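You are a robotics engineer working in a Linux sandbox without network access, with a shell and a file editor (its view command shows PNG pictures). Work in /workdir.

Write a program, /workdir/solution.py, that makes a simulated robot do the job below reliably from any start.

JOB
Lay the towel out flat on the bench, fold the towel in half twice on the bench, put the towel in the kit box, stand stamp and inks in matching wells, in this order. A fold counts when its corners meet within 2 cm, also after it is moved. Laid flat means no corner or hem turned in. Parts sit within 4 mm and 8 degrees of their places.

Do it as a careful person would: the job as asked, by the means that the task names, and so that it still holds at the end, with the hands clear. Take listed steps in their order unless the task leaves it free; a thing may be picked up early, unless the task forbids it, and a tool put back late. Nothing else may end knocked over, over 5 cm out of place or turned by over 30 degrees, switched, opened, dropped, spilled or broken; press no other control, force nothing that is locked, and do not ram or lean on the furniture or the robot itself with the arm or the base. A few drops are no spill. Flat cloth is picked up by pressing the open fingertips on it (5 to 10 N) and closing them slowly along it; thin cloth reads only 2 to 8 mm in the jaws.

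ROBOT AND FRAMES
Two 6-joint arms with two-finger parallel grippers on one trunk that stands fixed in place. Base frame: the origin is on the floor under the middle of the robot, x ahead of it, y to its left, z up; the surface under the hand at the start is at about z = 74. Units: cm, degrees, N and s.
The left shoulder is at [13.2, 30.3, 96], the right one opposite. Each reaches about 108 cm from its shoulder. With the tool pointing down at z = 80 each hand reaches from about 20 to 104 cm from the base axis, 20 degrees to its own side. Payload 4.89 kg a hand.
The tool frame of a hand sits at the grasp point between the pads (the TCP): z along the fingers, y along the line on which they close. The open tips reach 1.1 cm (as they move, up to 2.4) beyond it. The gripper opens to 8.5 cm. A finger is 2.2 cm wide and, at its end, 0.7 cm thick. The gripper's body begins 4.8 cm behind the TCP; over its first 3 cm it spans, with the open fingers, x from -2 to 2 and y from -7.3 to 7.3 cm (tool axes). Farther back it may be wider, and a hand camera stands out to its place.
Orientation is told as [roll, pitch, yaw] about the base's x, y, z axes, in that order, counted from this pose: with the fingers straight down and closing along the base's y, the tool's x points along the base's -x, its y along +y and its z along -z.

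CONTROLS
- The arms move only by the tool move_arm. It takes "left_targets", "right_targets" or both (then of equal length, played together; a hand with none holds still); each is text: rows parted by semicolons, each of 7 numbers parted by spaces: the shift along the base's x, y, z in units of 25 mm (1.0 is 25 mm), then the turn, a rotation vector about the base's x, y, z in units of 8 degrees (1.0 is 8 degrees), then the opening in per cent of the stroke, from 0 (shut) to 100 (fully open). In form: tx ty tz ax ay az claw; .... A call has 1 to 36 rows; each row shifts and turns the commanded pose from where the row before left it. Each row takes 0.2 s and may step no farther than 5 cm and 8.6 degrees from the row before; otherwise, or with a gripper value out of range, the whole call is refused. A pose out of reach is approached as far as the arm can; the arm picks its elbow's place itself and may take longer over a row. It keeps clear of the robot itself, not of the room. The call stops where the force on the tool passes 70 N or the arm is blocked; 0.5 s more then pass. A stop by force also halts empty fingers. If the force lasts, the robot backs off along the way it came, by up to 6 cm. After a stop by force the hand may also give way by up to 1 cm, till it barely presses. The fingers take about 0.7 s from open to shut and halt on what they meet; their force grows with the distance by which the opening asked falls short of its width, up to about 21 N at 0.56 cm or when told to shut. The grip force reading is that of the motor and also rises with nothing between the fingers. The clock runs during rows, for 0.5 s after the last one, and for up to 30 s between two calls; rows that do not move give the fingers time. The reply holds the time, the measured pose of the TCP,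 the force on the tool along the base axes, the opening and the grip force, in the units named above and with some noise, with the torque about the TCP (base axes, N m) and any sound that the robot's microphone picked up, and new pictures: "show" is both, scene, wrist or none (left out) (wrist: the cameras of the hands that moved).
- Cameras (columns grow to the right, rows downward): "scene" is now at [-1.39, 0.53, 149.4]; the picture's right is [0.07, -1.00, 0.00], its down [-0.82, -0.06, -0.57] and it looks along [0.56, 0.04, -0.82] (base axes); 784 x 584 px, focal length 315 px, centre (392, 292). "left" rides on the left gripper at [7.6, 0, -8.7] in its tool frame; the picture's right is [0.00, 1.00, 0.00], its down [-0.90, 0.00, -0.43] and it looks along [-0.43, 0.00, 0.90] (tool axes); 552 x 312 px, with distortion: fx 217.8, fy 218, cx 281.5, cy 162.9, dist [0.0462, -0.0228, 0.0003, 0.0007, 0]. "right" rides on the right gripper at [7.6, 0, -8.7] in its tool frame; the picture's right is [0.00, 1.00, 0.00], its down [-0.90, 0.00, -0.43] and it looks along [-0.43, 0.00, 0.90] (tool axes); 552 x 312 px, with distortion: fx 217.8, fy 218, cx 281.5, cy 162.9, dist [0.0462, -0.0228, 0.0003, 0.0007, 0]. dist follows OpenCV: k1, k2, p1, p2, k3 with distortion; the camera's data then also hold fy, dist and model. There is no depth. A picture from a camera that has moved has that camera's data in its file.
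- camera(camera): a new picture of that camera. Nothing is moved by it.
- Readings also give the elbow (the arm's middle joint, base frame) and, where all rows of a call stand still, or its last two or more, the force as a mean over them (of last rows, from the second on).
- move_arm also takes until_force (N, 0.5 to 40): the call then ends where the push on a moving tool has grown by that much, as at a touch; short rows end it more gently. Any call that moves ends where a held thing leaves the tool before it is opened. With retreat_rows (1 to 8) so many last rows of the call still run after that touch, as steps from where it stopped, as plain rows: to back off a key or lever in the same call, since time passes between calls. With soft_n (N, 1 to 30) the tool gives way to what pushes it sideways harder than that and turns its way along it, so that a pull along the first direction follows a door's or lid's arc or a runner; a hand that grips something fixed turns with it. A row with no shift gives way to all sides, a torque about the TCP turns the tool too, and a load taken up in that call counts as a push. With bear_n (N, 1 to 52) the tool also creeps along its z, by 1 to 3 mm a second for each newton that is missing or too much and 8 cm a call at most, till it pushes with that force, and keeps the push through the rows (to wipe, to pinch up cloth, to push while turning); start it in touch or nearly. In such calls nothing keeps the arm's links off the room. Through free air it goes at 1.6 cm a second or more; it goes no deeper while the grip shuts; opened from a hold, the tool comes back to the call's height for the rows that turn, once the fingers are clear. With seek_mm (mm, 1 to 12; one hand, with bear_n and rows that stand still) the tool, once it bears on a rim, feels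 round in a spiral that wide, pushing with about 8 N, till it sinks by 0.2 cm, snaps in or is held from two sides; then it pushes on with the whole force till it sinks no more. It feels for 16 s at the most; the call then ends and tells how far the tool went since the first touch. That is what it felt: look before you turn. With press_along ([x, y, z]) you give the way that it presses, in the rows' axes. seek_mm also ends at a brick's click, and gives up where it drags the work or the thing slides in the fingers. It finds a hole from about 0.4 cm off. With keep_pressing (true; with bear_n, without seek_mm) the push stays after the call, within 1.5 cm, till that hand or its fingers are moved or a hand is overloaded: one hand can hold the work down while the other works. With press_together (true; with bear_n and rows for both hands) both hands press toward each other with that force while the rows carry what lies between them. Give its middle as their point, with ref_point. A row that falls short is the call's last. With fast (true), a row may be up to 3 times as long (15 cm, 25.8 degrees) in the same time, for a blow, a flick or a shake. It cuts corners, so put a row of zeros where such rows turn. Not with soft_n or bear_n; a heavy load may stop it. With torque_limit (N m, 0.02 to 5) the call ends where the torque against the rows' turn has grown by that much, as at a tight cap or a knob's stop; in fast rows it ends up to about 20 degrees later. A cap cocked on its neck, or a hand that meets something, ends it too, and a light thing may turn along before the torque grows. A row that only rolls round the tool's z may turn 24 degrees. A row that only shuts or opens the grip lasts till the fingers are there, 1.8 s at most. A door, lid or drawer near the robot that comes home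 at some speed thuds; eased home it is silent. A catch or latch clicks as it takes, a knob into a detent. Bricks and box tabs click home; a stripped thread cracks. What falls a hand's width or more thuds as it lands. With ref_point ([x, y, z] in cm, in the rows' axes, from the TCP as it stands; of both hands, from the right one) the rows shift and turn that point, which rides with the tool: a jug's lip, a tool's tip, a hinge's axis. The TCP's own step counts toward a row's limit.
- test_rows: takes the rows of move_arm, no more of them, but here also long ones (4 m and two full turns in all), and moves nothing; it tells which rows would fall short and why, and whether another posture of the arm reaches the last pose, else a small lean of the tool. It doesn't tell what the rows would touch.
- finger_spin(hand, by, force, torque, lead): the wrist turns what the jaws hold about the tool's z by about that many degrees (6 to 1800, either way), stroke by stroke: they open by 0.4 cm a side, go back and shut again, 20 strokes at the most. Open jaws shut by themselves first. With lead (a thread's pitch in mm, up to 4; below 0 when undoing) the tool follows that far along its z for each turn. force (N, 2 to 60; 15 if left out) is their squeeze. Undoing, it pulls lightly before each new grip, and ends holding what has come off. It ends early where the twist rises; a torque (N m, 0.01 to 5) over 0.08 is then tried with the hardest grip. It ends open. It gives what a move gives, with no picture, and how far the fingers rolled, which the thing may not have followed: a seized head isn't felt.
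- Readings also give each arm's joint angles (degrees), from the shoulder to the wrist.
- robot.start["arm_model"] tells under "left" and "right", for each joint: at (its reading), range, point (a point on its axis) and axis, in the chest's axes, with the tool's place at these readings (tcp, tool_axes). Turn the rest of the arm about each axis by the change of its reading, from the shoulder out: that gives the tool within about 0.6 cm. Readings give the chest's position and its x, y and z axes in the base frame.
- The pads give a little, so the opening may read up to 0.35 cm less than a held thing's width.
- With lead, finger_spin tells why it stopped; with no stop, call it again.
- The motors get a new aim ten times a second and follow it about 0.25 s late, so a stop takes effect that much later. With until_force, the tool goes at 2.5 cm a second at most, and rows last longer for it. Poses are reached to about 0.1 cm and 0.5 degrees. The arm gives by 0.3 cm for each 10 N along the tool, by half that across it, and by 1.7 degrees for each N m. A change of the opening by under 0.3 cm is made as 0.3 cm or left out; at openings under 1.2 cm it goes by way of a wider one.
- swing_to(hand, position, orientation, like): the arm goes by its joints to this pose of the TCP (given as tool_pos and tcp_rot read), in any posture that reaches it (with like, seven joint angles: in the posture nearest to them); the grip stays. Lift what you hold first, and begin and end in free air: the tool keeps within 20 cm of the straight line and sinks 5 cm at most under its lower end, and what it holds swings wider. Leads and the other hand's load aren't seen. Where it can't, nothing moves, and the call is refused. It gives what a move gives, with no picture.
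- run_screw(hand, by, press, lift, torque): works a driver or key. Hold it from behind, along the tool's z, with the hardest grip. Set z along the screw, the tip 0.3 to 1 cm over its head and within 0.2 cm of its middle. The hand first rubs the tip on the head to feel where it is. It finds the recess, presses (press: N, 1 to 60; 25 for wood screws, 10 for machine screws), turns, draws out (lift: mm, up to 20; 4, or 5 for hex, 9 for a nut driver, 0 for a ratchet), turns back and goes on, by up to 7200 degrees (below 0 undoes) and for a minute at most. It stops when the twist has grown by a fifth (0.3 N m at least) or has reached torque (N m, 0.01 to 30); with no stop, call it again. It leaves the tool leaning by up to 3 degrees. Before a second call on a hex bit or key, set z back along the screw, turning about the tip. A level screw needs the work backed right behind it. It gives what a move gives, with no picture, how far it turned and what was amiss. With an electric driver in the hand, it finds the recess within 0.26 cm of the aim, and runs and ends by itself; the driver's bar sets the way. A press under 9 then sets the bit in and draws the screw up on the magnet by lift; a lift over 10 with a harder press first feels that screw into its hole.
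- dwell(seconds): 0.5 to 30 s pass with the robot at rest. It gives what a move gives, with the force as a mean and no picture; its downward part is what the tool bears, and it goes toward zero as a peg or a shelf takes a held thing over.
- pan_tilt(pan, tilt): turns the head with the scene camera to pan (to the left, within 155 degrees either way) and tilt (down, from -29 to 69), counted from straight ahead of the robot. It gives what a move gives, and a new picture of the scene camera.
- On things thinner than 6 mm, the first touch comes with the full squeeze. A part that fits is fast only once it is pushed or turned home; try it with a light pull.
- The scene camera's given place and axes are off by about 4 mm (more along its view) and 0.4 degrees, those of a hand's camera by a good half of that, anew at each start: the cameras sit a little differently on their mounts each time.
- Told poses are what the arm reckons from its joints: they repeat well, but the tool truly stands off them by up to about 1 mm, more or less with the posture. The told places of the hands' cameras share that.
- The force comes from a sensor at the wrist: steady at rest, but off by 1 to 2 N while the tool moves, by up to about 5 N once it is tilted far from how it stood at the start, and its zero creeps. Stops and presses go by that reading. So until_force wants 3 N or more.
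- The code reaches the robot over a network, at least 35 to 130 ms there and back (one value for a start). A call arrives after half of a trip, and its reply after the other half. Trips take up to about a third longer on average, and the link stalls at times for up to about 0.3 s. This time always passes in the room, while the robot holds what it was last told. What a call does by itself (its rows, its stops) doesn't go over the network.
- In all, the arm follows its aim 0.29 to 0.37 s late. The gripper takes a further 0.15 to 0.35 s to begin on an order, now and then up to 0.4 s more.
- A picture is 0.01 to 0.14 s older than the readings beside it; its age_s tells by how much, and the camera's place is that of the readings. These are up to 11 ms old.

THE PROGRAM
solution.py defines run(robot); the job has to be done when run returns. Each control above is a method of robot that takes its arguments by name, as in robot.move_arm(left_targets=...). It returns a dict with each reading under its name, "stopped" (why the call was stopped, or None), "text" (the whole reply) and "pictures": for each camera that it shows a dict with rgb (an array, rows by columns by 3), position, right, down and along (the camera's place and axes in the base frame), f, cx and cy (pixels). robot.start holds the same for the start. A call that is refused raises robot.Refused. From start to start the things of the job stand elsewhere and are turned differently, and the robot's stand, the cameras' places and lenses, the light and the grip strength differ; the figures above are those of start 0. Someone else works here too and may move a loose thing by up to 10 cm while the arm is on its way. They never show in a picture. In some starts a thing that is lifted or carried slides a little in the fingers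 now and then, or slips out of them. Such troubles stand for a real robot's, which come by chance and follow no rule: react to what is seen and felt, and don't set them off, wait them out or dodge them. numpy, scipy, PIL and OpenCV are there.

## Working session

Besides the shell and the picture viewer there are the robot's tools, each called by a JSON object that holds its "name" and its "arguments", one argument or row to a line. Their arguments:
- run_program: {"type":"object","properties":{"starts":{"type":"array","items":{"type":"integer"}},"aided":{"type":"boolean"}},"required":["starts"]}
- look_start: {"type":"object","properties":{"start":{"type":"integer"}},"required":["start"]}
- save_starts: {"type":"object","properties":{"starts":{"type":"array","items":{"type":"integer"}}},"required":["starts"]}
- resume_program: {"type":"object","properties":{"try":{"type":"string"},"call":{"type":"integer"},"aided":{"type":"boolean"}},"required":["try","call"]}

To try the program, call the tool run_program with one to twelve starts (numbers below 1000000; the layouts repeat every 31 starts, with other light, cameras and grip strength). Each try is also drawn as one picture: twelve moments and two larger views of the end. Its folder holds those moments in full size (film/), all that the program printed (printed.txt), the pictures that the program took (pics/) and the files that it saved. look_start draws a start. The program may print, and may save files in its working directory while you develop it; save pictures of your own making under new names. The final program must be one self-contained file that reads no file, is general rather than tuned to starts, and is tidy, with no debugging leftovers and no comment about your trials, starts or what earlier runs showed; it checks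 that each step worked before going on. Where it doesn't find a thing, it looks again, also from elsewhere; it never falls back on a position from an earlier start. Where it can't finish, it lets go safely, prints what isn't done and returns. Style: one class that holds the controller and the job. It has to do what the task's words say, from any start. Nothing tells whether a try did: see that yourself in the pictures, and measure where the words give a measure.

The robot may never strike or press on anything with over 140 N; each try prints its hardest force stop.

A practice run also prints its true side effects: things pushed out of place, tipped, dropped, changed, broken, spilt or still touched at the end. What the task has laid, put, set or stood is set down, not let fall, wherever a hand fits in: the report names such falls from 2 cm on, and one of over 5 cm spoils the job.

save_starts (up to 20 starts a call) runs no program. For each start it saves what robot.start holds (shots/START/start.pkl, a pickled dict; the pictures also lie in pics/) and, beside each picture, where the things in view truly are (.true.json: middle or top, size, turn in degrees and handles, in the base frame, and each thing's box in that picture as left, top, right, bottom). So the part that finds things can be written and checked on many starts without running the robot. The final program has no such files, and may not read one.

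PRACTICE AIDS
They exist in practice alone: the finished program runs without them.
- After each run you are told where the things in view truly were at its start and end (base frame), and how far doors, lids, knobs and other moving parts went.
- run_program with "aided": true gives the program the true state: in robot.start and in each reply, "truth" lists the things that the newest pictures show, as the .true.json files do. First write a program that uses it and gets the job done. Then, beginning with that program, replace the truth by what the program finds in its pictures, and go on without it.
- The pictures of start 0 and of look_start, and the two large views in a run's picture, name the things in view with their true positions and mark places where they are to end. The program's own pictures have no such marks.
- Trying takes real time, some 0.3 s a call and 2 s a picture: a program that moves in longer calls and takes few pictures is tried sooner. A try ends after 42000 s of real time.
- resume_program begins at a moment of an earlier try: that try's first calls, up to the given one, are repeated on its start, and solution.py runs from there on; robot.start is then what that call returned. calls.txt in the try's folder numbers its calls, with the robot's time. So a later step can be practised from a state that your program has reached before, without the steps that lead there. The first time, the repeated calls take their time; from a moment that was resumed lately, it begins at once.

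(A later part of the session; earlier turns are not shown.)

```bash
cd /workdir && python3 dev/save.py 017_start12:125 017_start18:179 017_start1:132 017_start29:176 && cat > dev/w9.py <<'E'
def mid_pinch(j,hand,middle,out,opening,way=0,force=8):
    pose=j.stance(hand,middle,out,opening)
    j.touch_down({hand:pose},{hand:opening}); j.stroke({hand:way*out},{hand:0.0},force,3,9,3); j.lift([hand],1.5,step=1.0)
    log('>> w',j.width(hand)); return pose
def hang(j,hand,pose,z=28):
    j.carry({hand:[j.shifted(pose,z=74+z)]},step=2,ease=4,show='both'); gaps(j,'hang')
def lay(j,hand,pose,tail,out,floor=74,L=21.5,drag=3):
    last=j.laying_pose(hand,tail+L*out,floor+1.6,pose[3],out)
    j.carry({hand:[j.at(tail-drag*out,floor+L+4,pose[3])]},step=1.5,ease=5)
    j.carry({hand:[j.at(tail+2*out,floor+L-1,pose[3]),(j.at(tail+5*out,floor+L,pose[3])+last)/2,last]},step=1.5,ease=3,show='scene'); gaps(j,'down')
    j.release({hand:out})
@resumed
def run(j):
    j.towel_near=np.array(j.truth['towel']['centre'][:2]) if 'towel' in j.truth else j.towel_near
    shape=j.find_towel(); gaps(j,'start'); c=j.box_round(shape).corners; m=c.mean(0); out=j.unit(c[0]+c[1]-c[2]-c[3])
    pose=mid_pinch(j,'left',m,out,5.0); hang(j,'left',pose)
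    lay(j,'left',pose,m-8*out+3*j.site.ahead,out); shape=j.find_towel(); gaps(j,'fold2'); j.look_at(shape.centre,26)
E
dev/build.sh dev/harness.py dev/saved.py dev/w9.py
```

```text
(no output)
```

{"name": "resume_program", "arguments": {
  "try": "017_start12",
  "call": 125,
  "aided": true
}}

```text
start 12: the program ran to its end; ended at 314 s after 16 calls; force stops 0; side effects: none; picture: runs/018_start12/film.png
truly, at the start (base frame, cm): towel middle [57.1, 67.9, 76.3], its own corners [[51.2, 80.2, 74.1], [62.8, 69.7, 74.1], [49.2, 58.2, 74.5], [58.3, 79.4, 75.4]], 19% lying open; bench top [62.3, 10.5, 74.0], turned -90.0 degrees; kit box top [38.8, 18.8, 74.5], turned -90.0 degrees; dot stamp middle [40.7, -8.0, 77.6], turned -177.0 degrees; red ink pot middle [47.3, -7.6, 76.9], turned -87.0 degrees; yellow ink pot middle [34.1, -8.3, 76.9], turned -87.0 degrees; green ink pot middle [27.5, -8.6, 76.9], turned -87.0 degrees; blue ink pot middle [53.9, -7.3, 76.9], turned -87.0 degrees; kit box middle [38.8, 15.5, 75.8], turned -90.0 degrees; ink tray middle [40.7, -8.0, 74.5], turned -87.0 degrees
truly, at the end (base frame, cm): towel middle [70.8, -0.3, 74.7], its own corners [[61.8, -10.0, 74.1], [65.6, -12.4, 74.8], [64.8, -13.1, 74.1], [62.9, -11.6, 74.5]], 26% lying open; bench top [62.3, 10.5, 74.0], turned -90.0 degrees; kit box top [38.8, 18.8, 74.5], turned -90.0 degrees; dot stamp middle [40.7, -8.0, 77.6], turned -177.0 degrees; red ink pot middle [47.3, -7.6, 76.9], turned -87.0 degrees; yellow ink pot middle [34.1, -8.3, 76.9], turned -87.0 degrees; green ink pot middle [27.5, -8.6, 76.9], turned -87.0 degrees; blue ink pot middle [53.9, -7.3, 76.9], turned -87.0 degrees; yellow t-shirt middle [57.0, -47.5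, 76.2], its own corners (two of the hem, then the upper outer ends) [[51.9, -49.8, 74.3], [57.4, -46.9, 74.2], [60.2, -53.7, 74.1], [52.6, -36.0, 74.1]], the middle of its top edge [61.5, -44.0, 74.2], 22% lying open; ink tray middle [40.7, -8.0, 74.5], turned -87.0 degrees; kit box middle [38.8, 15.5, 75.8], turned -90.0 degrees
```

```bash
cd /workdir; grep -E '^>> (GAP|w)' runs/018_start12/log.txt | cut -c4-; ls runs/018_start12/pics/*.png runs/018_start12/film | tr '\n' ' '; cat > dev/crop.py <<'E'
# crop.py out size half files... : crops round the towel using the true box
import sys,json,cv2,numpy as np,os
out,cols=sys.argv[1],int(sys.argv[2]); T=[]
for f in sys.argv[3:]:
    im=cv2.imread(f); tf=f[:-4]+'.true.json'; b=None
    if os.path.exists(tf):
        d=json.load(open(tf)); d=d if isinstance(d,list) else d.get('things',d); b=next((t['box'] for t in d if t['name']=='towel'),None)
    if b is None: b=[0,0,im.shape[1],im.shape[0]]
    c=((b[0]+b[2])/2,(b[1]+b[3])/2); h=max((b[2]-b[0])/1.4,b[3]-b[1])*.58+4; s=130/h
    T.append(cv2.warpAffine(im,np.float32([[s,0,182-s*c[0]],[0,s,130-s*c[1]]]),(364,260),flags=cv2.INTER_CUBIC)); cv2.putText(T[-1],f[5:8]+f.split('start')[1].replace('/pics/',' ')[:-4],(2,12),0,.4,(0,0,255))
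T+=[T[0]*0]*(-len(T)%cols); cv2.imwrite(out,np.vstack([np.hstack(T[i:i+cols]) for i in range(0,len(T),cols)]))
E
rm tmp/a.png; python3 dev/crop.py tmp/a.png 4 $(ls runs/018_start12/pics/*.png | tail -6) runs/018_start12/film/*0[56]*
```

```text
GAP start 2 03/12 1.0 1.0 [0.7, 0.7, 0.2] [0.0, 0.9, 0.4] top 0.9
w 0.32
GAP hang 8 03/12 1.3 2.0 01/23 3.5 1.4 02/13 2.7 2.8 [[-2.3,0.8,5.8],[1.2,0.7,6.2],[0.0,0.0,4.7],[-1.3,0.4,5.0]] top 29.6
GAP down 10 03/12 2.0 1.2 01/23 4.5 2.4 02/13 4.2 2.8 [[0.0,0.0,0.0],[3.8,-2.4,0.7],[3.0,-3.0,0.0],[1.1,-1.6,0.4]] top 4.8
GAP fold2 14 03/12 2.0 1.3 01/23 4.5 2.5 02/13 4.3 2.8 [[0.0,0.0,0.0],[3.8,-2.4,0.7],[3.0,-3.1,0.0],[1.1,-1.6,0.4]] top 3.6
runs/018_start12/pics/154_left.png runs/018_start12/pics/156_left.png runs/018_start12/pics/164_left.png runs/018_start12/pics/164_scene.png runs/018_start12/pics/166_scene.png runs/018_start12/pics/170_left.png runs/018_start12/pics/172_left.png  runs/018_start12/film: 00_0s.png 01_23s.png 02_50s.png 03_77s.png 04_96s.png 05_115s.png 06_138s.png 07_166s.png 08_198s.png 09_241s.png 10_288s.png 11_314s.png 
```

View /workdir/tmp/a.png

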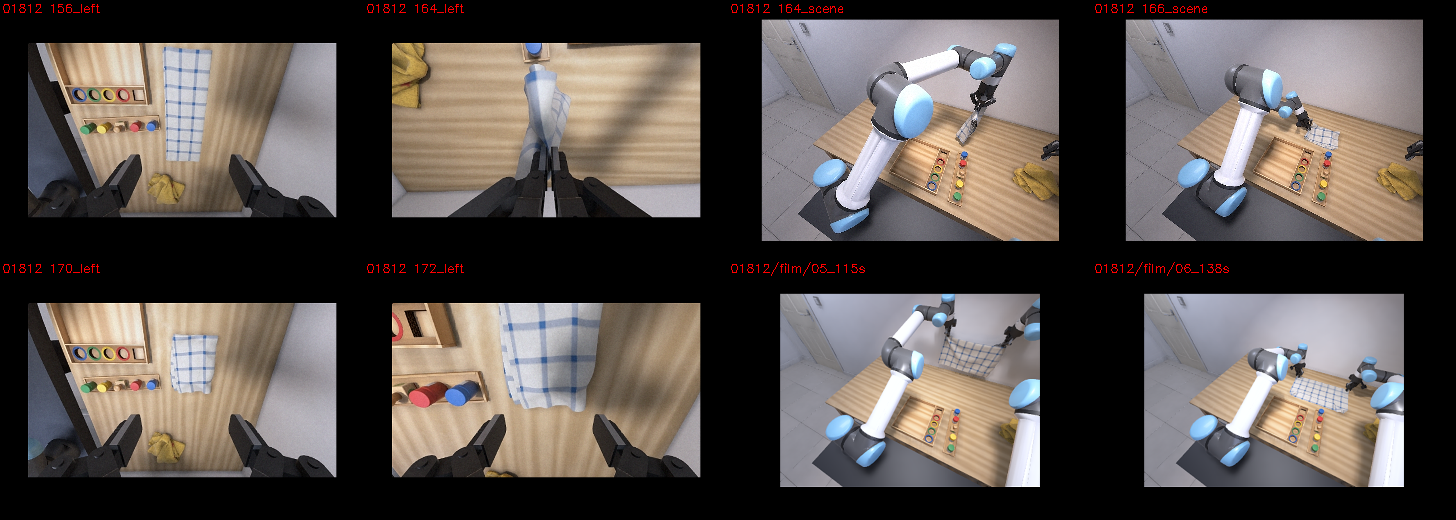

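```bash
cd /workdir && cat > dev/crop.py <<'E'
# crop.py out cols files... : crops round the towel (true centre from states.pkl, nearest camera position)
import sys,json,cv2,numpy as np,os
sys.path.insert(0,'dev'); from t5 import recs
out,cols=sys.argv[1],int(sys.argv[2]); T=[]
for f in sys.argv[3:]:
    f,_,spec=f.partition('@'); im=cv2.imread(f)
    if spec: x,y,h=map(float,spec.split(','))
    else: x,y,h=im.shape[1]/2,im.shape[0]/2,im.shape[0]/2
    s=130/h
    T.append(cv2.warpAffine(im,np.float32([[s,0,182-s*x],[0,s,130-s*y]]),(364,260),flags=cv2.INTER_CUBIC)); cv2.putText(T[-1],f[5:8]+' '+f.split('start')[1].replace('/pics/',' ')[:-4],(2,12),0,.4,(0,0,255))
T+=[T[0]*0]*(-len(T)%cols); cv2.imwrite(out,np.vstack([np.hstack(T[i:i+cols]) for i in range(0,len(T),cols)]))
E
rm tmp/a.png; P=runs/018_start12/pics; python3 dev/crop.py tmp/a.png 4 $P/164_scene.png@510,305,50 $P/164_left.png@276,130,110 $P/170_left.png@295,110,70 $P/172_left.png@285,100,110
```

```text
(no output)
```

View /workdir/tmp/a.png

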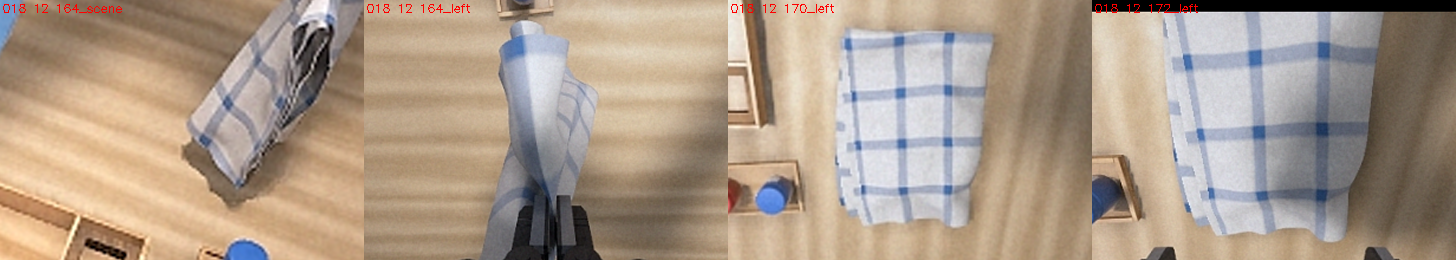

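```bash
cd /workdir && sed -i '/^@resumed/,$d' dev/w9.py && cat >> dev/w9.py <<'E'
def end_fold(j,shape,bite=2.6,hand='left',end='left',inset=1.6,aside=0.5):
    C=j.corners_of(shape); a,b=[(1-aside)*C['near'][e].point+aside*C['far'][e].point for e in(end,OTHER[end])]; out=j.unit(a-b); L=j.gap(a,b)
    pose=mid_pinch(j,hand,a-(bite-.8)/2*out,out,bite+.8,way=1); gaps(j,'pinched')
    last=j.laying_pose(hand,b+inset*out,75.8,pose[3],-out)
    j.carry({hand:[j.at((a+b)/2,74+L/2-3,pose[3])]},step=2,ease=3,show='both'); gaps(j,'apex')
    j.carry({hand:[j.at(b+7*out,74+7,pose[3],last[4:6]/2),last]},step=1.5,ease=3,show='both'); gaps(j,'down')
    j.release({hand:-out})
E
cat > dev/x.py <<'E'
@resumed
def run(j):
    shape=j.find_towel(); end_fold(j,shape); shape=j.find_towel(); gaps(j,'fold2')
E
dev/build.sh dev/harness.py dev/saved.py dev/w9.py dev/x.py
```

```text
(no output)
```

{"name": "resume_program", "arguments": {
  "try": "017_start12",
  "call": 125,
  "aided": true
}}

```text
start 12: the program ran to its end; ended at 289 s after 10 calls; force stops 0; side effects: towel is still touched; picture: runs/019_start12/film.png
truly, at the start (base frame, cm): towel middle [57.1, 67.9, 76.3], its own corners [[51.2, 80.2, 74.1], [62.8, 69.7, 74.1], [49.2, 58.2, 74.5], [58.3, 79.4, 75.4]], 19% lying open; bench top [62.3, 10.5, 74.0], turned -90.0 degrees; kit box top [38.8, 18.8, 74.5], turned -90.0 degrees; dot stamp middle [40.7, -8.0, 77.6], turned -177.0 degrees; red ink pot middle [47.3, -7.6, 76.9], turned -87.0 degrees; yellow ink pot middle [34.1, -8.3, 76.9], turned -87.0 degrees; green ink pot middle [27.5, -8.6, 76.9], turned -87.0 degrees; blue ink pot middle [53.9, -7.3, 76.9], turned -87.0 degrees; kit box middle [38.8, 15.5, 75.8], turned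 -90.0 degrees; ink tray middle [40.7, -8.0, 74.5], turned -87.0 degrees
truly, at the end (base frame, cm): towel middle [66.8, -11.9, 76.1], its own corners [[62.6, -11.1, 82.4], [58.2, -26.4, 74.5], [58.1, -27.3, 74.1], [62.2, -5.3, 75.4]], 31% lying open; bench top [62.3, 10.5, 74.0], turned -90.0 degrees; kit box top [38.8, 18.8, 74.5], turned -90.0 degrees; dot stamp middle [40.7, -8.0, 77.6], turned -177.0 degrees; red ink pot middle [47.3, -7.6, 76.9], turned -87.0 degrees; yellow ink pot middle [34.1, -8.3, 76.9], turned -87.0 degrees; green ink pot middle [27.5, -8.6, 76.9], turned -87.0 degrees; blue ink pot middle [53.9, -7.3, 76.9], turned -87.0 degrees; ink tray middle [40.7, -8.0, 74.5], turned -87.0 degrees; yellow t-shirt middle [57.0, -47.5, 76.2], its own corners (two of the hem, then the upper outer ends) [[51.9, -49.8, 74.3], [57.4, -46.9, 74.2], [60.2, -53.7, 74.1], [52.6, -36.0, 74.1]], the middle of its top edge [61.5, -44.0, 74.2], 22% lying open; kit box middle [38.8, 15.5, 75.8], turned -90.0 degrees
EXC  RuntimeError(self.state["stopped"] or "a hand did not get to its place")
RuntimeError: a hand did not get to its place
```

```bash
cd /workdir; grep -E '^>> (GAP|w)' runs/019_start12/log.txt | cut -c4-; rm tmp/a.png; P=runs/019_start12/pics; python3 dev/crop.py tmp/a.png 4 $(ls $P/*left.png | tail -3 | head -2) $(ls $P/*scene.png | head -1)@510,320,55 $(ls $P/*left.png | tail -1)@290,150,75
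```

```text
w 0.27
GAP pinched 8 03/12 2.7 1.0 [1.9, 0.7, 1.8] [0.1, 0.9, 0.4] top 3.4
GAP apex 9 03/12 18.5 1.0 [5.8, 4.7, 16.9] [0.1, 0.9, 0.4] top 22.5
```

View /workdir/tmp/a.png

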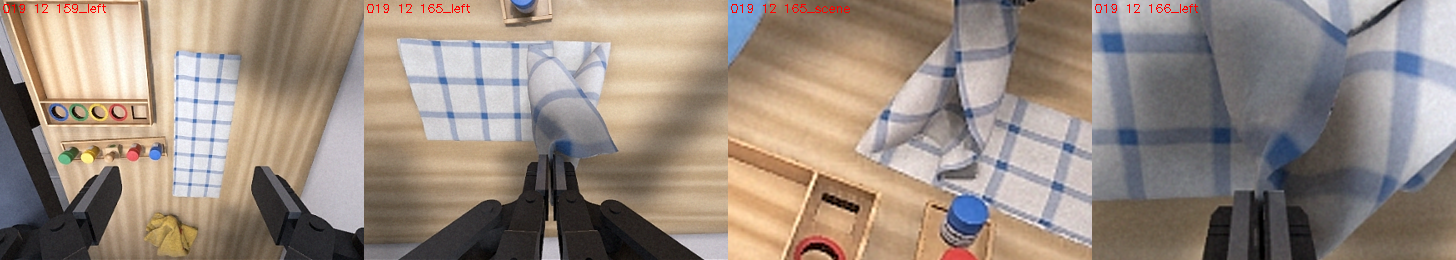

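```bash
cd /workdir && cat > dev/x.py <<'E'
@resumed
def run(j):
    shape=j.find_towel(); end_fold(j,shape,bite=4.4,hand='right',inset=3.0); shape=j.find_towel(); gaps(j,'fold2')
E
dev/build.sh dev/harness.py dev/saved.py dev/w9.py dev/x.py; cat > dev/last.sh <<'E'
#!/bin/bash
d=$(ls -d runs/*_start* | tail -1); grep -E '^>> (GAP|w|X)|^[A-Za-z]*Error' $d/log.txt | cut -c4- | sed 's/^GAP //'; rm -f tmp/a.png
python3 dev/crop.py tmp/a.png 4 $(ls $d/pics/*_{left,right}.png 2>/dev/null | sort | tail -${1:-3} | head -$((${1:-3}-1))) $(ls $d/v*.png | tail -${2:-1} | sed 's/$/@180,180,85/')
E
chmod +x dev/last.sh
```

```text
(no output)
```

{"name": "resume_program", "arguments": {
  "try": "017_start12",
  "call": 125,
  "aided": true
}}

```text
start 12: the program ran to its end; ended at 302 s after 15 calls; force stops 0; side effects: none; picture: runs/020_start12/film.png
truly, at the start (base frame, cm): towel middle [57.1, 67.9, 76.3], its own corners [[51.2, 80.2, 74.1], [62.8, 69.7, 74.1], [49.2, 58.2, 74.5], [58.3, 79.4, 75.4]], 19% lying open; bench top [62.3, 10.5, 74.0], turned -90.0 degrees; kit box top [38.8, 18.8, 74.5], turned -90.0 degrees; dot stamp middle [40.7, -8.0, 77.6], turned -177.0 degrees; red ink pot middle [47.3, -7.6, 76.9], turned -87.0 degrees; yellow ink pot middle [34.1, -8.3, 76.9], turned -87.0 degrees; green ink pot middle [27.5, -8.6, 76.9], turned -87.0 degrees; blue ink pot middle [53.9, -7.3, 76.9], turned -87.0 degrees; kit box middle [38.8, 15.5, 75.8], turned -90.0 degrees; ink tray middle [40.7, -8.0, 74.5], turned -87.0 degrees
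truly, at the end (base frame, cm): towel middle [66.9, -16.9, 74.5], its own corners [[59.1, -29.4, 74.1], [58.1, -26.4, 74.3], [58.1, -27.2, 74.1], [58.3, -27.2, 75.3]], 26% lying open; bench top [62.3, 10.5, 74.0], turned -90.0 degrees; kit box top [38.8, 18.8, 74.5], turned -90.0 degrees; dot stamp middle [40.7, -8.0, 77.6], turned -177.0 degrees; red ink pot middle [47.3, -7.6, 76.9], turned -87.0 degrees; yellow ink pot middle [34.1, -8.3, 76.9], turned -87.0 degrees; green ink pot middle [27.5, -8.6, 76.9], turned -87.0 degrees; blue ink pot middle [53.9, -7.3, 76.9], turned -87.0 degrees; yellow t-shirt middle [57.0, -47.5, 76.2], its own corners (two of the hem, then the upper outer ends) [[51.9, -49.8, 74.3], [57.4, -46.9, 74.2], [60.2, -53.7, 74.1], [52.6, -36.0, 74.1]], the middle of its top edge [61.5, -44.0, 74.2], 22% lying open; ink tray middle [40.7, -8.0, 74.5], turned -87.0 degrees
```

```bash
cd /workdir && dev/last.sh
```

```text
w 0.81
pinched 9 03/12 0.6 0.9 [0.5, 0.3, 0.1] [0.0, 0.8, 0.4] top 3.7
apex 10 03/12 1.3 0.9 [-0.6, 0.3, 1.1] [0.0, 0.8, 0.4] top 23.3
down 11 03/12 0.9 0.9 01/23 3.6 3.5 02/13 4.3 2.8 [[1.1,1.8,3.7],[0.0,0.8,0.4],[0.0,0.0,0.0],[0.6,1.9,2.9]] top 4.8
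fold2 15 03/12 2.6 0.8 01/23 3.2 1.2 02/13 2.4 1.3 [[0.0,0.0,0.0],[-1.0,3.0,0.2],[-1.0,2.2,0.0],[-0.8,2.2,1.2]] top 2.9
```

View /workdir/tmp/a.png

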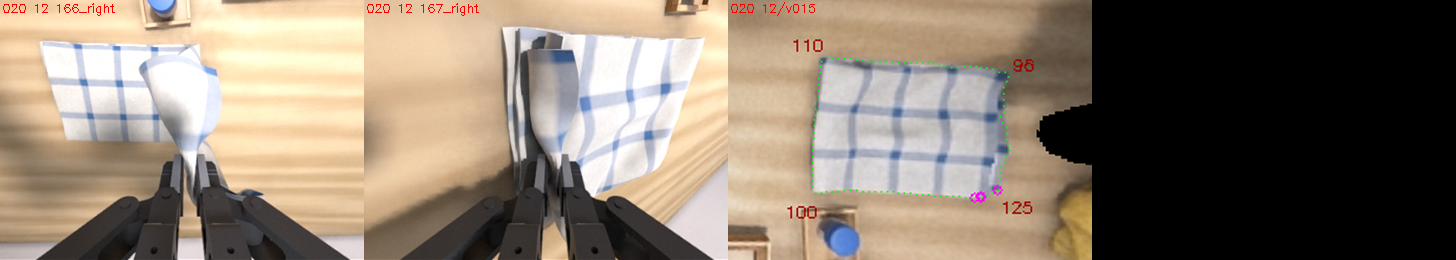

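```bash
cd /workdir && cat >> dev/w9.py <<'E'
def iron_along(j,hand,point,out,depth=7.5,force=4):
    pose=j.stance(hand,point-depth/2*out,out,depth)
    j.touch_down({hand:j.shifted(pose,-depth/2*out)},{hand:0.0}); j.stroke({hand:out},{hand:depth-.7},force,0,8,7); j.lift([hand],9)
def to_box(j,shape,hand,end,bite):
    C=j.corners_of(shape); a,b=[(C['near'][e].point+C['far'][e].point)/2 for e in(end,OTHER[end])]; out=j.unit(a-b); L=j.gap(a,b)
    pose=mid_pinch(j,hand,a-(bite-.8)/2*out,out,bite+.8,way=1); gaps(j,'pinched')
    j.carry({hand:[j.at(b+6*out,74+L-3,pose[3]),j.at(b+6*out,74+L+7,pose[3])]},step=2,ease=4,show='both'); gaps(j,'hang')
    o=-j.box.along; yaw=pose[3]+j.wrap(j.heading(o)-j.heading(out)); tail=j.box.bay-L/2*o
    j.carry({hand:[j.at(tail,74+L+7,yaw)]},step=2,ease=6); gaps(j,'over')
    last=j.laying_pose(hand,tail+(L-2.5)*o,76.5,yaw,o)
    j.carry({hand:[j.at(tail,74.5+L,yaw),j.at(tail+4*o,74.5+L-4,yaw),j.at(tail+(L-7)*o,74.5+7,yaw,last[4:6]/2),last]},step=1.5,ease=3,show='both'); gaps(j,'down')
    j.set_jaws([hand],j.width(hand)+1); j.lift([hand],10)
E
cat > dev/x.py <<'E'
@resumed
def run(j):
    shape=j.find_towel(); C=j.corners_of(shape); end_fold(j,shape,bite=4.4,hand='right',inset=4.0); j.call('camera',camera='scene'); gaps(j,'fold2')
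    iron_along(j,'right',C['near']['right'].point+2.5*j.site.ahead,-j.site.left); shape=j.find_towel(); gaps(j,'ironed')
    to_box(j,shape,'right','left',3.5); j.towel_near=j.box.bay; j.find_towel(); gaps(j,'boxed')
E
dev/build.sh dev/harness.py dev/saved.py dev/w9.py dev/x.py
```

```text
(no output)
```

{"name": "resume_program", "arguments": {
  "try": "017_start12",
  "call": 125,
  "aided": true
}}

```text
start 12: the program ran to its end; ended at 363 s after 37 calls; force stops 0; side effects: none; picture: runs/021_start12/film.png
truly, at the start (base frame, cm): towel middle [57.1, 67.9, 76.3], its own corners [[51.2, 80.2, 74.1], [62.8, 69.7, 74.1], [49.2, 58.2, 74.5], [58.3, 79.4, 75.4]], 19% lying open; bench top [62.3, 10.5, 74.0], turned -90.0 degrees; kit box top [38.8, 18.8, 74.5], turned -90.0 degrees; dot stamp middle [40.7, -8.0, 77.6], turned -177.0 degrees; red ink pot middle [47.3, -7.6, 76.9], turned -87.0 degrees; yellow ink pot middle [34.1, -8.3, 76.9], turned -87.0 degrees; green ink pot middle [27.5, -8.6, 76.9], turned -87.0 degrees; blue ink pot middle [53.9, -7.3, 76.9], turned -87.0 degrees; kit box middle [38.8, 15.5, 75.8], turned -90.0 degrees; ink tray middle [40.7, -8.0, 74.5], turned -87.0 degrees
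truly, at the end (base frame, cm): towel middle [38.5, 19.1, 75.1], its own corners [[52.1, 14.4, 74.6], [50.4, 11.5, 74.8], [49.3, 10.6, 74.6], [50.8, 15.0, 76.0]], 27% lying open; bench top [62.3, 10.5, 74.0], turned -90.0 degrees; kit box top [38.8, 18.8, 74.5], turned -90.0 degrees; dot stamp middle [40.7, -8.0, 77.6], turned -177.0 degrees; red ink pot middle [47.3, -7.6, 76.9], turned -87.0 degrees; yellow ink pot middle [34.1, -8.3, 76.9], turned -87.0 degrees; green ink pot middle [27.5, -8.6, 76.9], turned -87.0 degrees; blue ink pot middle [53.9, -7.3, 76.9], turned -87.0 degrees; yellow t-shirt middle [57.0, -47.5, 76.2], its own corners (two of the hem, then the upper outer ends) [[51.9, -49.8, 74.3], [57.4, -46.9, 74.2], [60.2, -53.7, 74.1], [52.6, -36.0, 74.1]], the middle of its top edge [61.5, -44.0, 74.2], 22% lying open; ink tray middle [40.7, -8.0, 74.5], turned -87.0 degrees
```

```bash
cd /workdir && dev/last.sh 3 2
```

```text
w 0.59
pinched 9 03/12 0.8 1.0 [0.7, 0.3, 0.0] [0.0, 0.9, 0.4] top 3.7
apex 10 03/12 1.4 1.0 [-1.0, -0.0, 1.0] [0.0, 0.9, 0.4] top 23.4
down 11 03/12 2.2 0.9 01/23 3.0 5.3 02/13 3.7 4.5 [[1.2,2.0,2.9],[0.0,0.8,0.4],[0.0,0.0,0.0],[1.0,4.2,3.1]] top 4.6
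fold2 14 03/12 2.5 0.9 01/23 2.5 2.9 02/13 2.3 2.2 [[1.5,-0.7,1.6],[0.0,0.8,0.3],[0.0,0.0,0.0],[0.9,1.6,2.2]] top 3.7
ironed 22 03/12 1.0 0.8 01/23 2.5 1.7 02/13 1.8 2.2 [[1.0,-1.4,0.4],[-0.1,0.8,0.2],[0.0,0.0,0.0],[0.4,-1.1,1.2]] top 2.5
w 0.32
pinched 27 03/12 1.3 0.7 01/23 2.4 1.5 02/13 1.8 1.8 [[1.1,-1.4,0.4],[-0.1,0.7,0.2],[0.0,0.0,0.0],[0.5,-0.6,1.3]] top 4.2
hang 28 03/12 3.3 1.0 01/23 2.8 5.4 02/13 2.9 4.9 [[0.0,0.0,7.1],[-2.1,1.4,8.4],[-1.8,2.1,7.8],[1.2,-2.2,9.2]] top 32.8
over 29 03/12 2.9 0.9 01/23 3.0 5.0 02/13 3.1 4.6 [[0.0,0.0,6.9],[-0.8,-2.6,8.2],[-1.6,-2.5,7.8],[1.4,1.3,9.1]] top 32.7
down 30 03/12 2.0 1.4 01/23 3.4 4.8 02/13 4.7 3.7 [[2.8,3.8,0.6],[1.1,0.8,0.7],[0.0,0.0,0.5],[1.4,4.3,2.0]] top 5.1
boxed 37 03/12 2.0 1.4 01/23 3.4 4.9 02/13 4.7 3.7 [[0.0,0.0,0.5],[-1.7,-2.9,0.7],[-2.8,-3.8,0.5],[-1.3,0.6,1.9]] top 4.7
```

View /workdir/tmp/a.png

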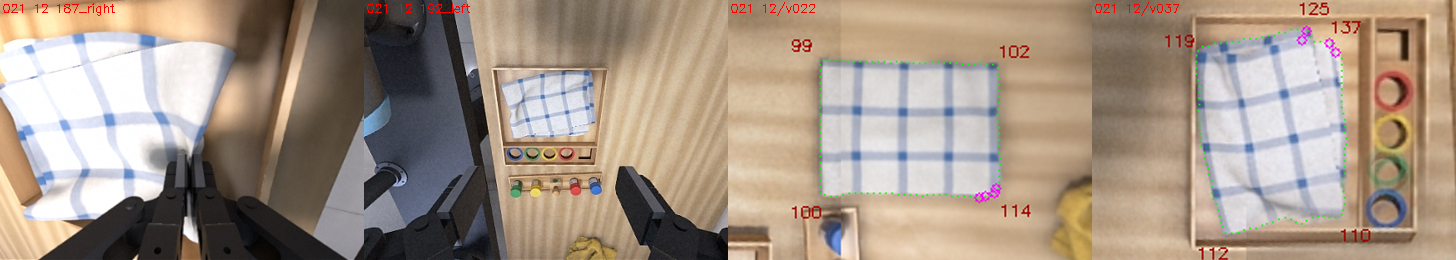

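```bash
cd /workdir && cat > dev/x.py <<'E'
@resumed
def run(j):
    shape=j.find_towel(); C=j.corners_of(shape); end_fold(j,shape,bite=4.4,hand='right',inset=5.2); j.call('camera',camera='scene'); gaps(j,'fold2')
    iron_along(j,'right',C['near']['right'].point+2.5*j.site.ahead,-j.site.left); shape=j.find_towel(); gaps(j,'ironed')
    to_box(j,shape,'right','right',5.2); j.towel_near=j.box.bay; j.find_towel(); gaps(j,'boxed')
E
sed -i 's/tail+(L-2.5)\*o,76.5/tail+(L-bite)*o,76.3/; s/tail+(L-7)\*o,74.5+7,/tail+(L-bite-4)*o,74.5+6,/' dev/w9.py
dev/build.sh dev/harness.py dev/saved.py dev/w9.py dev/x.py
```

```text
(no output)
```

{"name": "resume_program", "arguments": {
  "try": "017_start12",
  "call": 125,
  "aided": true
}}

```text
start 12: the program ran to its end; ended at 334 s after 28 calls; force stops 0; side effects: towel is still touched; picture: runs/022_start12/film.png
truly, at the start (base frame, cm): towel middle [57.1, 67.9, 76.3], its own corners [[51.2, 80.2, 74.1], [62.8, 69.7, 74.1], [49.2, 58.2, 74.5], [58.3, 79.4, 75.4]], 19% lying open; bench top [62.3, 10.5, 74.0], turned -90.0 degrees; kit box top [38.8, 18.8, 74.5], turned -90.0 degrees; dot stamp middle [40.7, -8.0, 77.6], turned -177.0 degrees; red ink pot middle [47.3, -7.6, 76.9], turned -87.0 degrees; yellow ink pot middle [34.1, -8.3, 76.9], turned -87.0 degrees; green ink pot middle [27.5, -8.6, 76.9], turned -87.0 degrees; blue ink pot middle [53.9, -7.3, 76.9], turned -87.0 degrees; kit box middle [38.8, 15.5, 75.8], turned -90.0 degrees; ink tray middle [40.7, -8.0, 74.5], turned -87.0 degrees
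truly, at the end (base frame, cm): towel middle [63.8, -5.0, 95.7], its own corners [[60.1, -8.5, 104.7], [57.9, -8.2, 101.8], [58.8, -8.5, 101.1], [58.2, -8.6, 104.6]], 6% lying open; bench top [62.3, 10.5, 74.0], turned -90.0 degrees; kit box top [38.8, 18.8, 74.5], turned -90.0 degrees; dot stamp middle [40.7, -8.0, 77.6], turned -177.0 degrees; red ink pot middle [47.3, -7.6, 76.9], turned -87.0 degrees; yellow ink pot middle [34.1, -8.3, 76.9], turned -87.0 degrees; green ink pot middle [27.5, -8.6, 76.9], turned -87.0 degrees; blue ink pot middle [53.9, -7.3, 76.9], turned -87.0 degrees; ink tray middle [40.7, -8.0, 74.5], turned -87.0 degrees; kit box middle [38.8, 15.5, 75.8], turned -90.0 degrees
EXC  RuntimeError(self.state["stopped"] or "a hand did not get to its place")
RuntimeError: a hand did not get to its place
```

```bash
cd /workdir && dev/last.sh 3 2
```

```text
w 0.76
pinched 9 03/12 0.7 1.0 [0.7, 0.2, 0.0] [0.0, 0.9, 0.4] top 3.5
apex 10 03/12 2.9 1.0 [-2.5, -0.1, 1.5] [0.0, 0.9, 0.4] top 23.3
down 11 03/12 1.3 0.9 01/23 2.8 3.5 02/13 3.3 2.8 [[1.7,1.1,2.6],[0.0,0.8,0.4],[0.0,0.0,0.0],[1.8,2.2,2.0]] top 3.9
fold2 14 03/12 2.6 0.9 01/23 3.1 3.4 02/13 3.2 2.7 [[2.3,-0.3,2.2],[0.0,0.8,0.4],[0.0,0.0,0.0],[1.6,2.2,2.1]] top 3.2
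ironed 22 03/12 1.4 0.8 01/23 2.8 1.6 02/13 2.4 2.0 [[1.8,-1.3,0.8],[0.0,0.8,0.2],[0.0,0.0,0.0],[0.5,-0.9,1.2]] top 2.9
w 0.92
pinched 26 03/12 2.2 1.6 01/23 2.5 4.3 02/13 3.3 2.9 [[0.7,0.1,4.3],[-0.3,1.1,2.2],[0.0,0.0,1.1],[-0.7,1.6,5.0]] top 5.7
hang 27 03/12 1.6 1.7 01/23 3.1 3.9 02/13 3.5 2.8 [[-0.5,0.1,32.1],[-1.5,0.5,29.2],[0.0,0.0,28.6],[-2.1,0.4,31.9]] top 34.3
timeError: a hand did not get to its place
```

View /workdir/tmp/a.png

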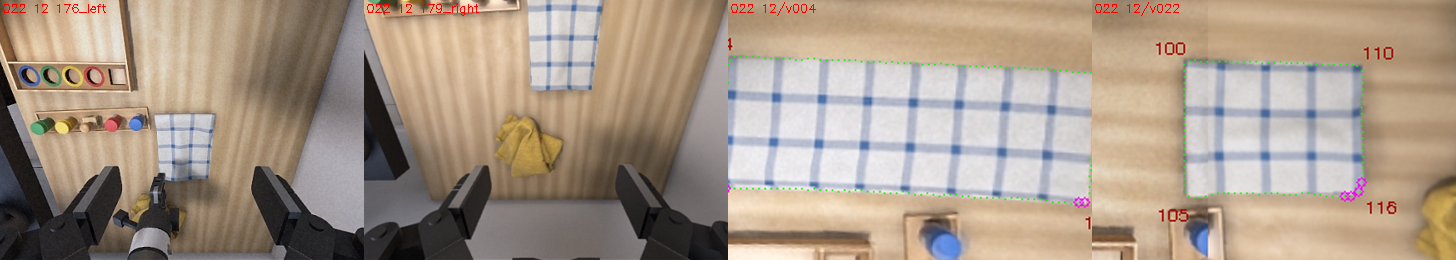

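```bash
cd /workdir && python3 - <<'E'
import sys; sys.path.insert(0,'dev')
from ed import *
f='dev/w9.py'
sub(f,"j.at((a+b)/2,74+L/2-3,pose[3])","j.at((a+b)/2,74+L/2-bite,pose[3])")
sub(f,"j.at(b+7*out,74+7,pose[3],last[4:6]/2)","j.at(b+(5+bite)*out,74+5,pose[3],last[4:6]*.7)")
sub(f,"    j.carry({hand:[j.at(tail,74+L+7,yaw)]}","    j.make_way(hand,[j.pose(hand),j.at(tail,74+L+7,yaw),j.at(tail+L*o,76,yaw)])\n    j.carry({hand:[j.at(tail,74+L+7,yaw)]}")
sub(f,"j.set_jaws([hand],j.width(hand)+1); j.lift([hand],10)","j.release({hand:o}); return tail+L*o,o")
E
cat > dev/x.py <<'E'
@resumed
def run(j):
    shape=j.find_towel(); C=j.corners_of(shape); end_fold(j,shape,bite=4.4,hand='right',inset=4.2); j.call('camera',camera='scene'); gaps(j,'fold2')
    c=C['near']['right']; c.missing=3; j.iron({'right':c}); shape=j.find_towel(); gaps(j,'ironed'); log('>> X',j.box_round(shape).sides)
    e,o=to_box(j,shape,'right','right',5.2); j.call('camera',camera='scene'); gaps(j,'boxed')
    K=np.array(j.truth['towel']['own_corners']).mean(0); s=np.sign((K[:2]-e)@j.box.across)
    j.headroom=lambda *a:9; iron_along(j,'right',e+s*6*j.box.across,o)
    j.towel_near=j.box.bay; j.find_towel(); gaps(j,'ironed')
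E
dev/build.sh dev/harness.py dev/saved.py dev/w9.py dev/x.py
```

```text
(no output)
```

{"name": "resume_program", "arguments": {
  "try": "017_start12",
  "call": 125,
  "aided": true
}}

```text
start 12: the program ran to its end; ended at 376 s after 44 calls; force stops 0; side effects: none; picture: runs/023_start12/film.png
truly, at the start (base frame, cm): towel middle [57.1, 67.9, 76.3], its own corners [[51.2, 80.2, 74.1], [62.8, 69.7, 74.1], [49.2, 58.2, 74.5], [58.3, 79.4, 75.4]], 19% lying open; bench top [62.3, 10.5, 74.0], turned -90.0 degrees; kit box top [38.8, 18.8, 74.5], turned -90.0 degrees; dot stamp middle [40.7, -8.0, 77.6], turned -177.0 degrees; red ink pot middle [47.3, -7.6, 76.9], turned -87.0 degrees; yellow ink pot middle [34.1, -8.3, 76.9], turned -87.0 degrees; green ink pot middle [27.5, -8.6, 76.9], turned -87.0 degrees; blue ink pot middle [53.9, -7.3, 76.9], turned -87.0 degrees; kit box middle [38.8, 15.5, 75.8], turned -90.0 degrees; ink tray middle [40.7, -8.0, 74.5], turned -87.0 degrees
truly, at the end (base frame, cm): towel middle [38.8, 18.6, 75.6], its own corners [[24.9, 25.8, 74.6], [30.8, 24.0, 74.6], [47.3, 21.1, 74.7], [25.2, 27.5, 74.9]], 25% lying open; bench top [62.3, 10.5, 74.0], turned -90.0 degrees; kit box top [38.8, 18.8, 74.5], turned -90.0 degrees; dot stamp middle [40.7, -8.0, 77.6], turned -177.0 degrees; red ink pot middle [47.3, -7.6, 76.9], turned -87.0 degrees; yellow ink pot middle [34.1, -8.3, 76.9], turned -87.0 degrees; green ink pot middle [27.5, -8.6, 76.9], turned -87.0 degrees; blue ink pot middle [53.9, -7.3, 76.9], turned -87.0 degrees; yellow t-shirt middle [57.0, -47.5, 76.2], its own corners (two of the hem, then the upper outer ends) [[51.9, -49.8, 74.3], [57.4, -46.9, 74.2], [60.2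, -53.7, 74.1], [52.6, -36.0, 74.1]], the middle of its top edge [61.5, -44.0, 74.2], 22% lying open; ink tray middle [40.7, -8.0, 74.5], turned -87.0 degrees
EXC  RuntimeError(self.state["stopped"] or "a hand did not get to its place")
RuntimeError: a hand did not get to its place
```

```bash
cd /workdir && dev/last.sh 3 2
```

```text
w 0.81
pinched 9 03/12 0.7 1.0 [0.6, 0.3, 0.0] [0.0, 0.9, 0.4] top 3.5
apex 10 03/12 3.6 1.0 [-3.0, -0.7, 1.8] [0.0, 0.9, 0.4] top 21.7
down 11 03/12 2.0 0.9 01/23 4.6 3.5 02/13 5.4 2.6 [[1.1,3.6,3.9],[0.0,0.8,0.4],[0.0,0.0,0.0],[0.4,2.7,2.2]] top 4.0
fold2 14 03/12 2.9 0.8 01/23 2.2 2.0 02/13 1.6 1.3 [[1.0,-1.2,0.3],[0.0,0.8,0.2],[0.0,0.0,0.0],[0.4,1.5,1.2]] top 3.1
ironed 22 03/12 2.4 0.8 01/23 2.2 1.4 02/13 1.5 1.5 [[0.5,-1.4,0.2],[0.1,0.8,0.2],[0.0,0.0,0.0],[-1.2,0.2,0.7]] top 2.3
X [17.3 24.  18.5 23.5]
w 0.41
pinched 26 03/12 3.2 3.7 01/23 2.1 3.9 02/13 5.3 2.8 [[2.7,0.4,4.5],[2.3,1.3,2.6],[0.0,0.0,0.0],[-0.3,1.1,3.7]] top 5.4
hang 27 03/12 3.4 25.5 01/23 1.7 26.9 02/13 26.8 3.0 [[-5.5,-2.4,33.4],[-5.7,-1.4,32.1],[0.0,0.0,7.3],[-8.6,-1.1,32.8]] top 34.7
over 29 03/12 3.2 25.8 01/23 1.6 27.1 02/13 27.1 2.8 [[-2.6,4.3,33.0],[-1.7,4.6,31.7],[0.0,0.0,6.4],[-1.7,7.3,32.4]] top 34.6
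down 30 03/12 2.4 17.7 01/23 2.4 19.4 02/13 20.0 2.3 [[-1.1,-2.0,1.1],[1.3,-1.9,0.7],[18.6,-5.4,1.0],[0.0,0.0,0.5]] top 5.9
boxed 33 03/12 2.3 16.5 01/23 4.4 20.0 02/13 20.9 4.1 [[0.0,0.0,0.5],[4.2,-1.4,0.5],[20.1,-5.7,0.9],[1.5,1.7,0.6]] top 3.4
timeError: a hand did not get to its place
```

View /workdir/tmp/a.png

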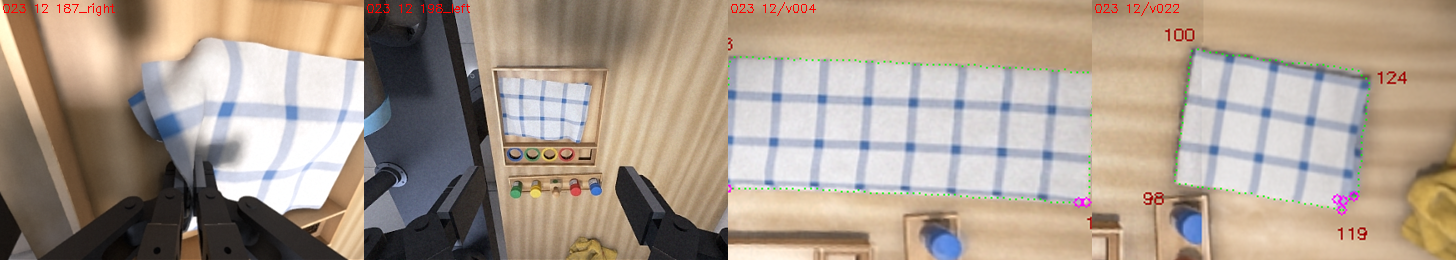

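```bash
cd /workdir && cat >> dev/w9.py <<'E'
def G(j,tag): j.call('camera',camera='scene'); gaps(j,tag)
def shove(j,hand,m,out,path,force=5):
    pose=j.stance(hand,m,out,8.0); j.touch_down({hand:pose},{hand:8.0}); p=j.pose(hand)
    j.move({hand:[j.at(q,p[2],p[3]+a) for q,a in path]},step=1.5,bear_n=force); j.lift([hand],9)
def rect(j,shape):
    c=j.box_round(shape).corners; s=[c[(i+1)%4]-c[i] for i in range(4)]; i=int(np.argmax([np.linalg.norm(v) for v in s]))
    return c.mean(0),j.unit(s[i]-s[i-2]),np.linalg.norm(s[i]-s[i-2])/2,np.linalg.norm(s[i-1]-s[i-3])/2
def drag_in(j,hand,a,out,goal,bite,z=7.0):
    pose=mid_pinch(j,hand,a-(bite-.8)/2*out,out,bite+.8,way=1); G(j,'pinched')
    p=j.pose(hand); e=goal-(bite-1)*out
    j.carry({hand:[j.at(p[:2]+2*out,74+z,p[3]),j.at(e-2*out,74+z,p[3]),j.at(e,76,p[3])]},step=1.2,ease=3,show='both'); gaps(j,'down')
    j.set_jaws([hand],j.width(hand)+1); j.lift([hand],10)
def fold2(j):
    shape=j.find_towel(); C=j.corners_of(shape); end_fold(j,shape,bite=4.4,hand='right',inset=4.2)
    iron_along(j,'right',C['near']['right'].point+4.5*j.site.ahead,-j.site.left); shape=j.find_towel(); gaps(j,'ironed'); return shape
E
sed -i "s/; gaps(j,'apex')//; s/way=1); gaps(j,'pinched')/way=1)/; s/last\]},step=1.5,ease=3,show='both'); gaps(j,'down')\$/last]},step=1.5,ease=3,show='both')/" dev/w9.py
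cat > dev/x.py <<'E'
@resumed
def run(j):
    shape=fold2(j); m,u,L,W=rect(j,shape); u*=np.sign(u[1]); a=-j.heading(u); j.park('left')
    shove(j,'right',m,u,[(m+[3,0],0),([70,10],a)]); G(j,'turned'); j.park('right')
    shove(j,'left',np.array([70,10.]),j.toward(0),[([68,43],0),([j.box.bay[0],43],0)]); j.towel_near=np.array([39,43.])
    shape=j.find_towel(); gaps(j,'moved'); m,u,L,W=rect(j,shape); o=j.leftward(u); o*=-np.sign(o[1]); log('>> X',m,j.heading(o),L,W)
    drag_in(j,'right',m+W/2*o,o,j.box.bay+W/2*o,4.0)
    j.towel_near=j.box.bay; j.park('right'); j.find_towel(); gaps(j,'boxed')
E
dev/build.sh dev/harness.py dev/saved.py dev/w9.py dev/x.py
```

```text
(no output)
```

{"name": "resume_program", "arguments": {
  "try": "017_start12",
  "call": 125,
  "aided": true
}}

```text
start 12: the program ran to its end; ended at 371 s after 37 calls; force stops 0; side effects: none; picture: runs/024_start12/film.png
truly, at the start (base frame, cm): towel middle [57.1, 67.9, 76.3], its own corners [[51.2, 80.2, 74.1], [62.8, 69.7, 74.1], [49.2, 58.2, 74.5], [58.3, 79.4, 75.4]], 19% lying open; bench top [62.3, 10.5, 74.0], turned -90.0 degrees; kit box top [38.8, 18.8, 74.5], turned -90.0 degrees; dot stamp middle [40.7, -8.0, 77.6], turned -177.0 degrees; red ink pot middle [47.3, -7.6, 76.9], turned -87.0 degrees; yellow ink pot middle [34.1, -8.3, 76.9], turned -87.0 degrees; green ink pot middle [27.5, -8.6, 76.9], turned -87.0 degrees; blue ink pot middle [53.9, -7.3, 76.9], turned -87.0 degrees; kit box middle [38.8, 15.5, 75.8], turned -90.0 degrees; ink tray middle [40.7, -8.0, 74.5], turned -87.0 degrees
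truly, at the end (base frame, cm): towel middle [39.2, 43.5, 74.5], its own corners [[26.9, 50.7, 74.8], [28.9, 52.0, 74.3], [28.0, 51.7, 74.1], [28.8, 51.4, 75.4]], 26% lying open; bench top [62.3, 10.5, 74.0], turned -90.0 degrees; kit box top [38.8, 18.8, 74.5], turned -90.0 degrees; dot stamp middle [40.7, -8.0, 77.6], turned -177.0 degrees; red ink pot middle [47.3, -7.6, 76.9], turned -87.0 degrees; yellow ink pot middle [34.1, -8.3, 76.9], turned -87.0 degrees; green ink pot middle [27.5, -8.6, 76.9], turned -87.0 degrees; blue ink pot middle [53.9, -7.3, 76.9], turned -87.0 degrees; yellow t-shirt middle [57.0, -47.5, 76.2], its own corners (two of the hem, then the upper outer ends) [[51.9, -49.8, 74.3], [57.4, -46.9, 74.2], [60.2, -53.7, 74.1], [52.6, -36.0, 74.1]], the middle of its top edge [61.5, -44.0, 74.2], 22% lying open; ink tray middle [40.7, -8.0, 74.5], turned -87.0 degrees
EXC  RuntimeError(self.state["stopped"] or "a hand did not get to its place")
RuntimeError: a hand did not get to its place
```

```bash
cd /workdir && dev/last.sh 2 3
```

```text
w 0.76
ironed 21 03/12 2.1 0.9 01/23 2.3 1.6 02/13 1.7 1.3 [[1.2,-1.1,0.4],[0.0,0.9,0.2],[0.0,0.0,0.0],[0.6,0.7,1.3]] top 2.5
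turned 27 03/12 2.1 1.0 01/23 2.4 1.7 02/13 1.6 1.3 [[-1.0,-1.0,0.8],[0.9,0.3,0.2],[0.0,0.0,0.0],[0.9,-0.3,1.4]] top 2.5
timeError: a hand did not get to its place
```

View /workdir/tmp/a.png

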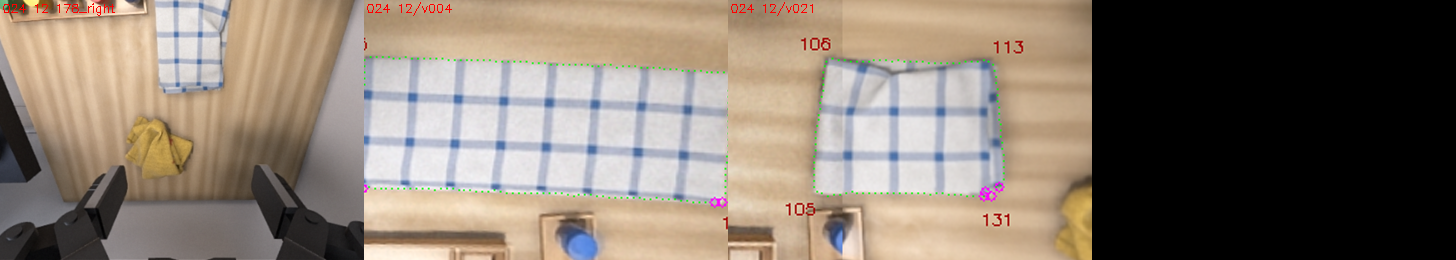

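```bash
cd /workdir && python3 dev/rep.py 024_start12:37 023_start12:44 | cut -c1-330; grep -E '^3[5-7] ' runs/024_start12/log.txt | cut -c1-130; grep -E '^4[2-4] ' runs/023_start12/log.txt | cut -c1-130; python3 -c "
import sys; sys.path.insert(0,'dev')
from off import *
j=job(12); print(j.arms['left']); print(j.posture('left',np.array([45.4,30.4,75.5,-134.4,25.5,-23.7])))
for t in ([39,51.],[39,35.],[39,20.]):
  p=j.viewpoint('left',np.array(t),52,(-90,0,90)); q=j.posture('left',p); print(p,q.wrist,q.spare,q.elbow)"
```

```text
024_start12 37 left hand out of reach, approached as far as the arm can: row 1 (row 1: joint 1 at its end (1 is at the shoulder); short by 0.6 cm and 4.0 degrees) | left joints allow a turn about the tool's z of: [190.0, -160.0] [-168.9, -57.7, 0.0, 113.0, 55.3, 90.6, 15.2] [-13.2, -10.3, 0.0, 117.1, 107.1, 89.9, -13.4]
023_start12 44 left hand out of reach, approached as far as the arm can: row 6 (row 6: the arm can't take that pose from this posture; short by 1.5 cm and 0.0 degrees) | left joints allow a turn about the tool's z of: [80.0, -280.0] [-1.2, -63.4, 0.0, 112.0, 48.6, 90.0, -91.3] [-12.9, -10.2, 0.0, 116.9, 106.7, 90.1, -12.9]
35 t361 r207 find_towel/look_at left 
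36 t370 r213 find_towel/look_at/travel  l[2.8,56.0,114.4,180.1,-0.1,-0.6] F[-1.0,-0.1,-0.4] w8.53 
37 t371 r213 find_towel/look_at/travel  l[2.3,56.1,114.4,184.2,-0.1,-0.6] F[-0.3,-0.6,-0.8] w8.53 
42 t373 r299 find_towel/look_at/travel  l[5.2,6.3,114.4,-89.9,-0.1,0.1] F[-0.2,-0.6,-0.7] w8.53 
43 t373 r300 find_towel/look_at left 
44 t376 r302 find_towel/look_at/travel  l[7.7,28.7,114.3,-90.1,0.0,0.0] F[-0.2,0.1,-0.2] w8.53 
namespace(base=array([ 6., 42., 96.]), upper=np.float64(42.500538844753905), fore=np.float64(39.2044193227104), offset=np.float64(-13.404917999999999), knuckle=np.float64(9.994354), hand=np.float64(26.608988999999994))
namespace(bearing=np.float64(25.744664907554025), spare=np.float64(66.42862428177551), elbow=array([ 23.4,  50.4, 133.9]), wrist=array([19.7, 48.6, 94.9]), corner=array([25.5, 36.5, 94.9]), knuckle=array([34.3, 40.7, 97.3]), inboard=array([  5.8, -12.1,  -0. ]), twist=-156.03537241273722)
[ 39.   51.2 114.4 -90.    0.    0. ] [ 22.8  55.4 141. ] 31.83625447499646 [ -7.4  31.3 134.9]
[ 39.   35.2 114.4 -90.    0.   -0. ] [ 26.5  46.3 141. ] 32.100895936446065 [-11.4  38.4 134.6]
[ 39.   20.2 114.4 -90.    0.   -0. ] [ 32.4  35.6 141. ] 29.136376749503242 [ -5.4  44.8 136.8]
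```

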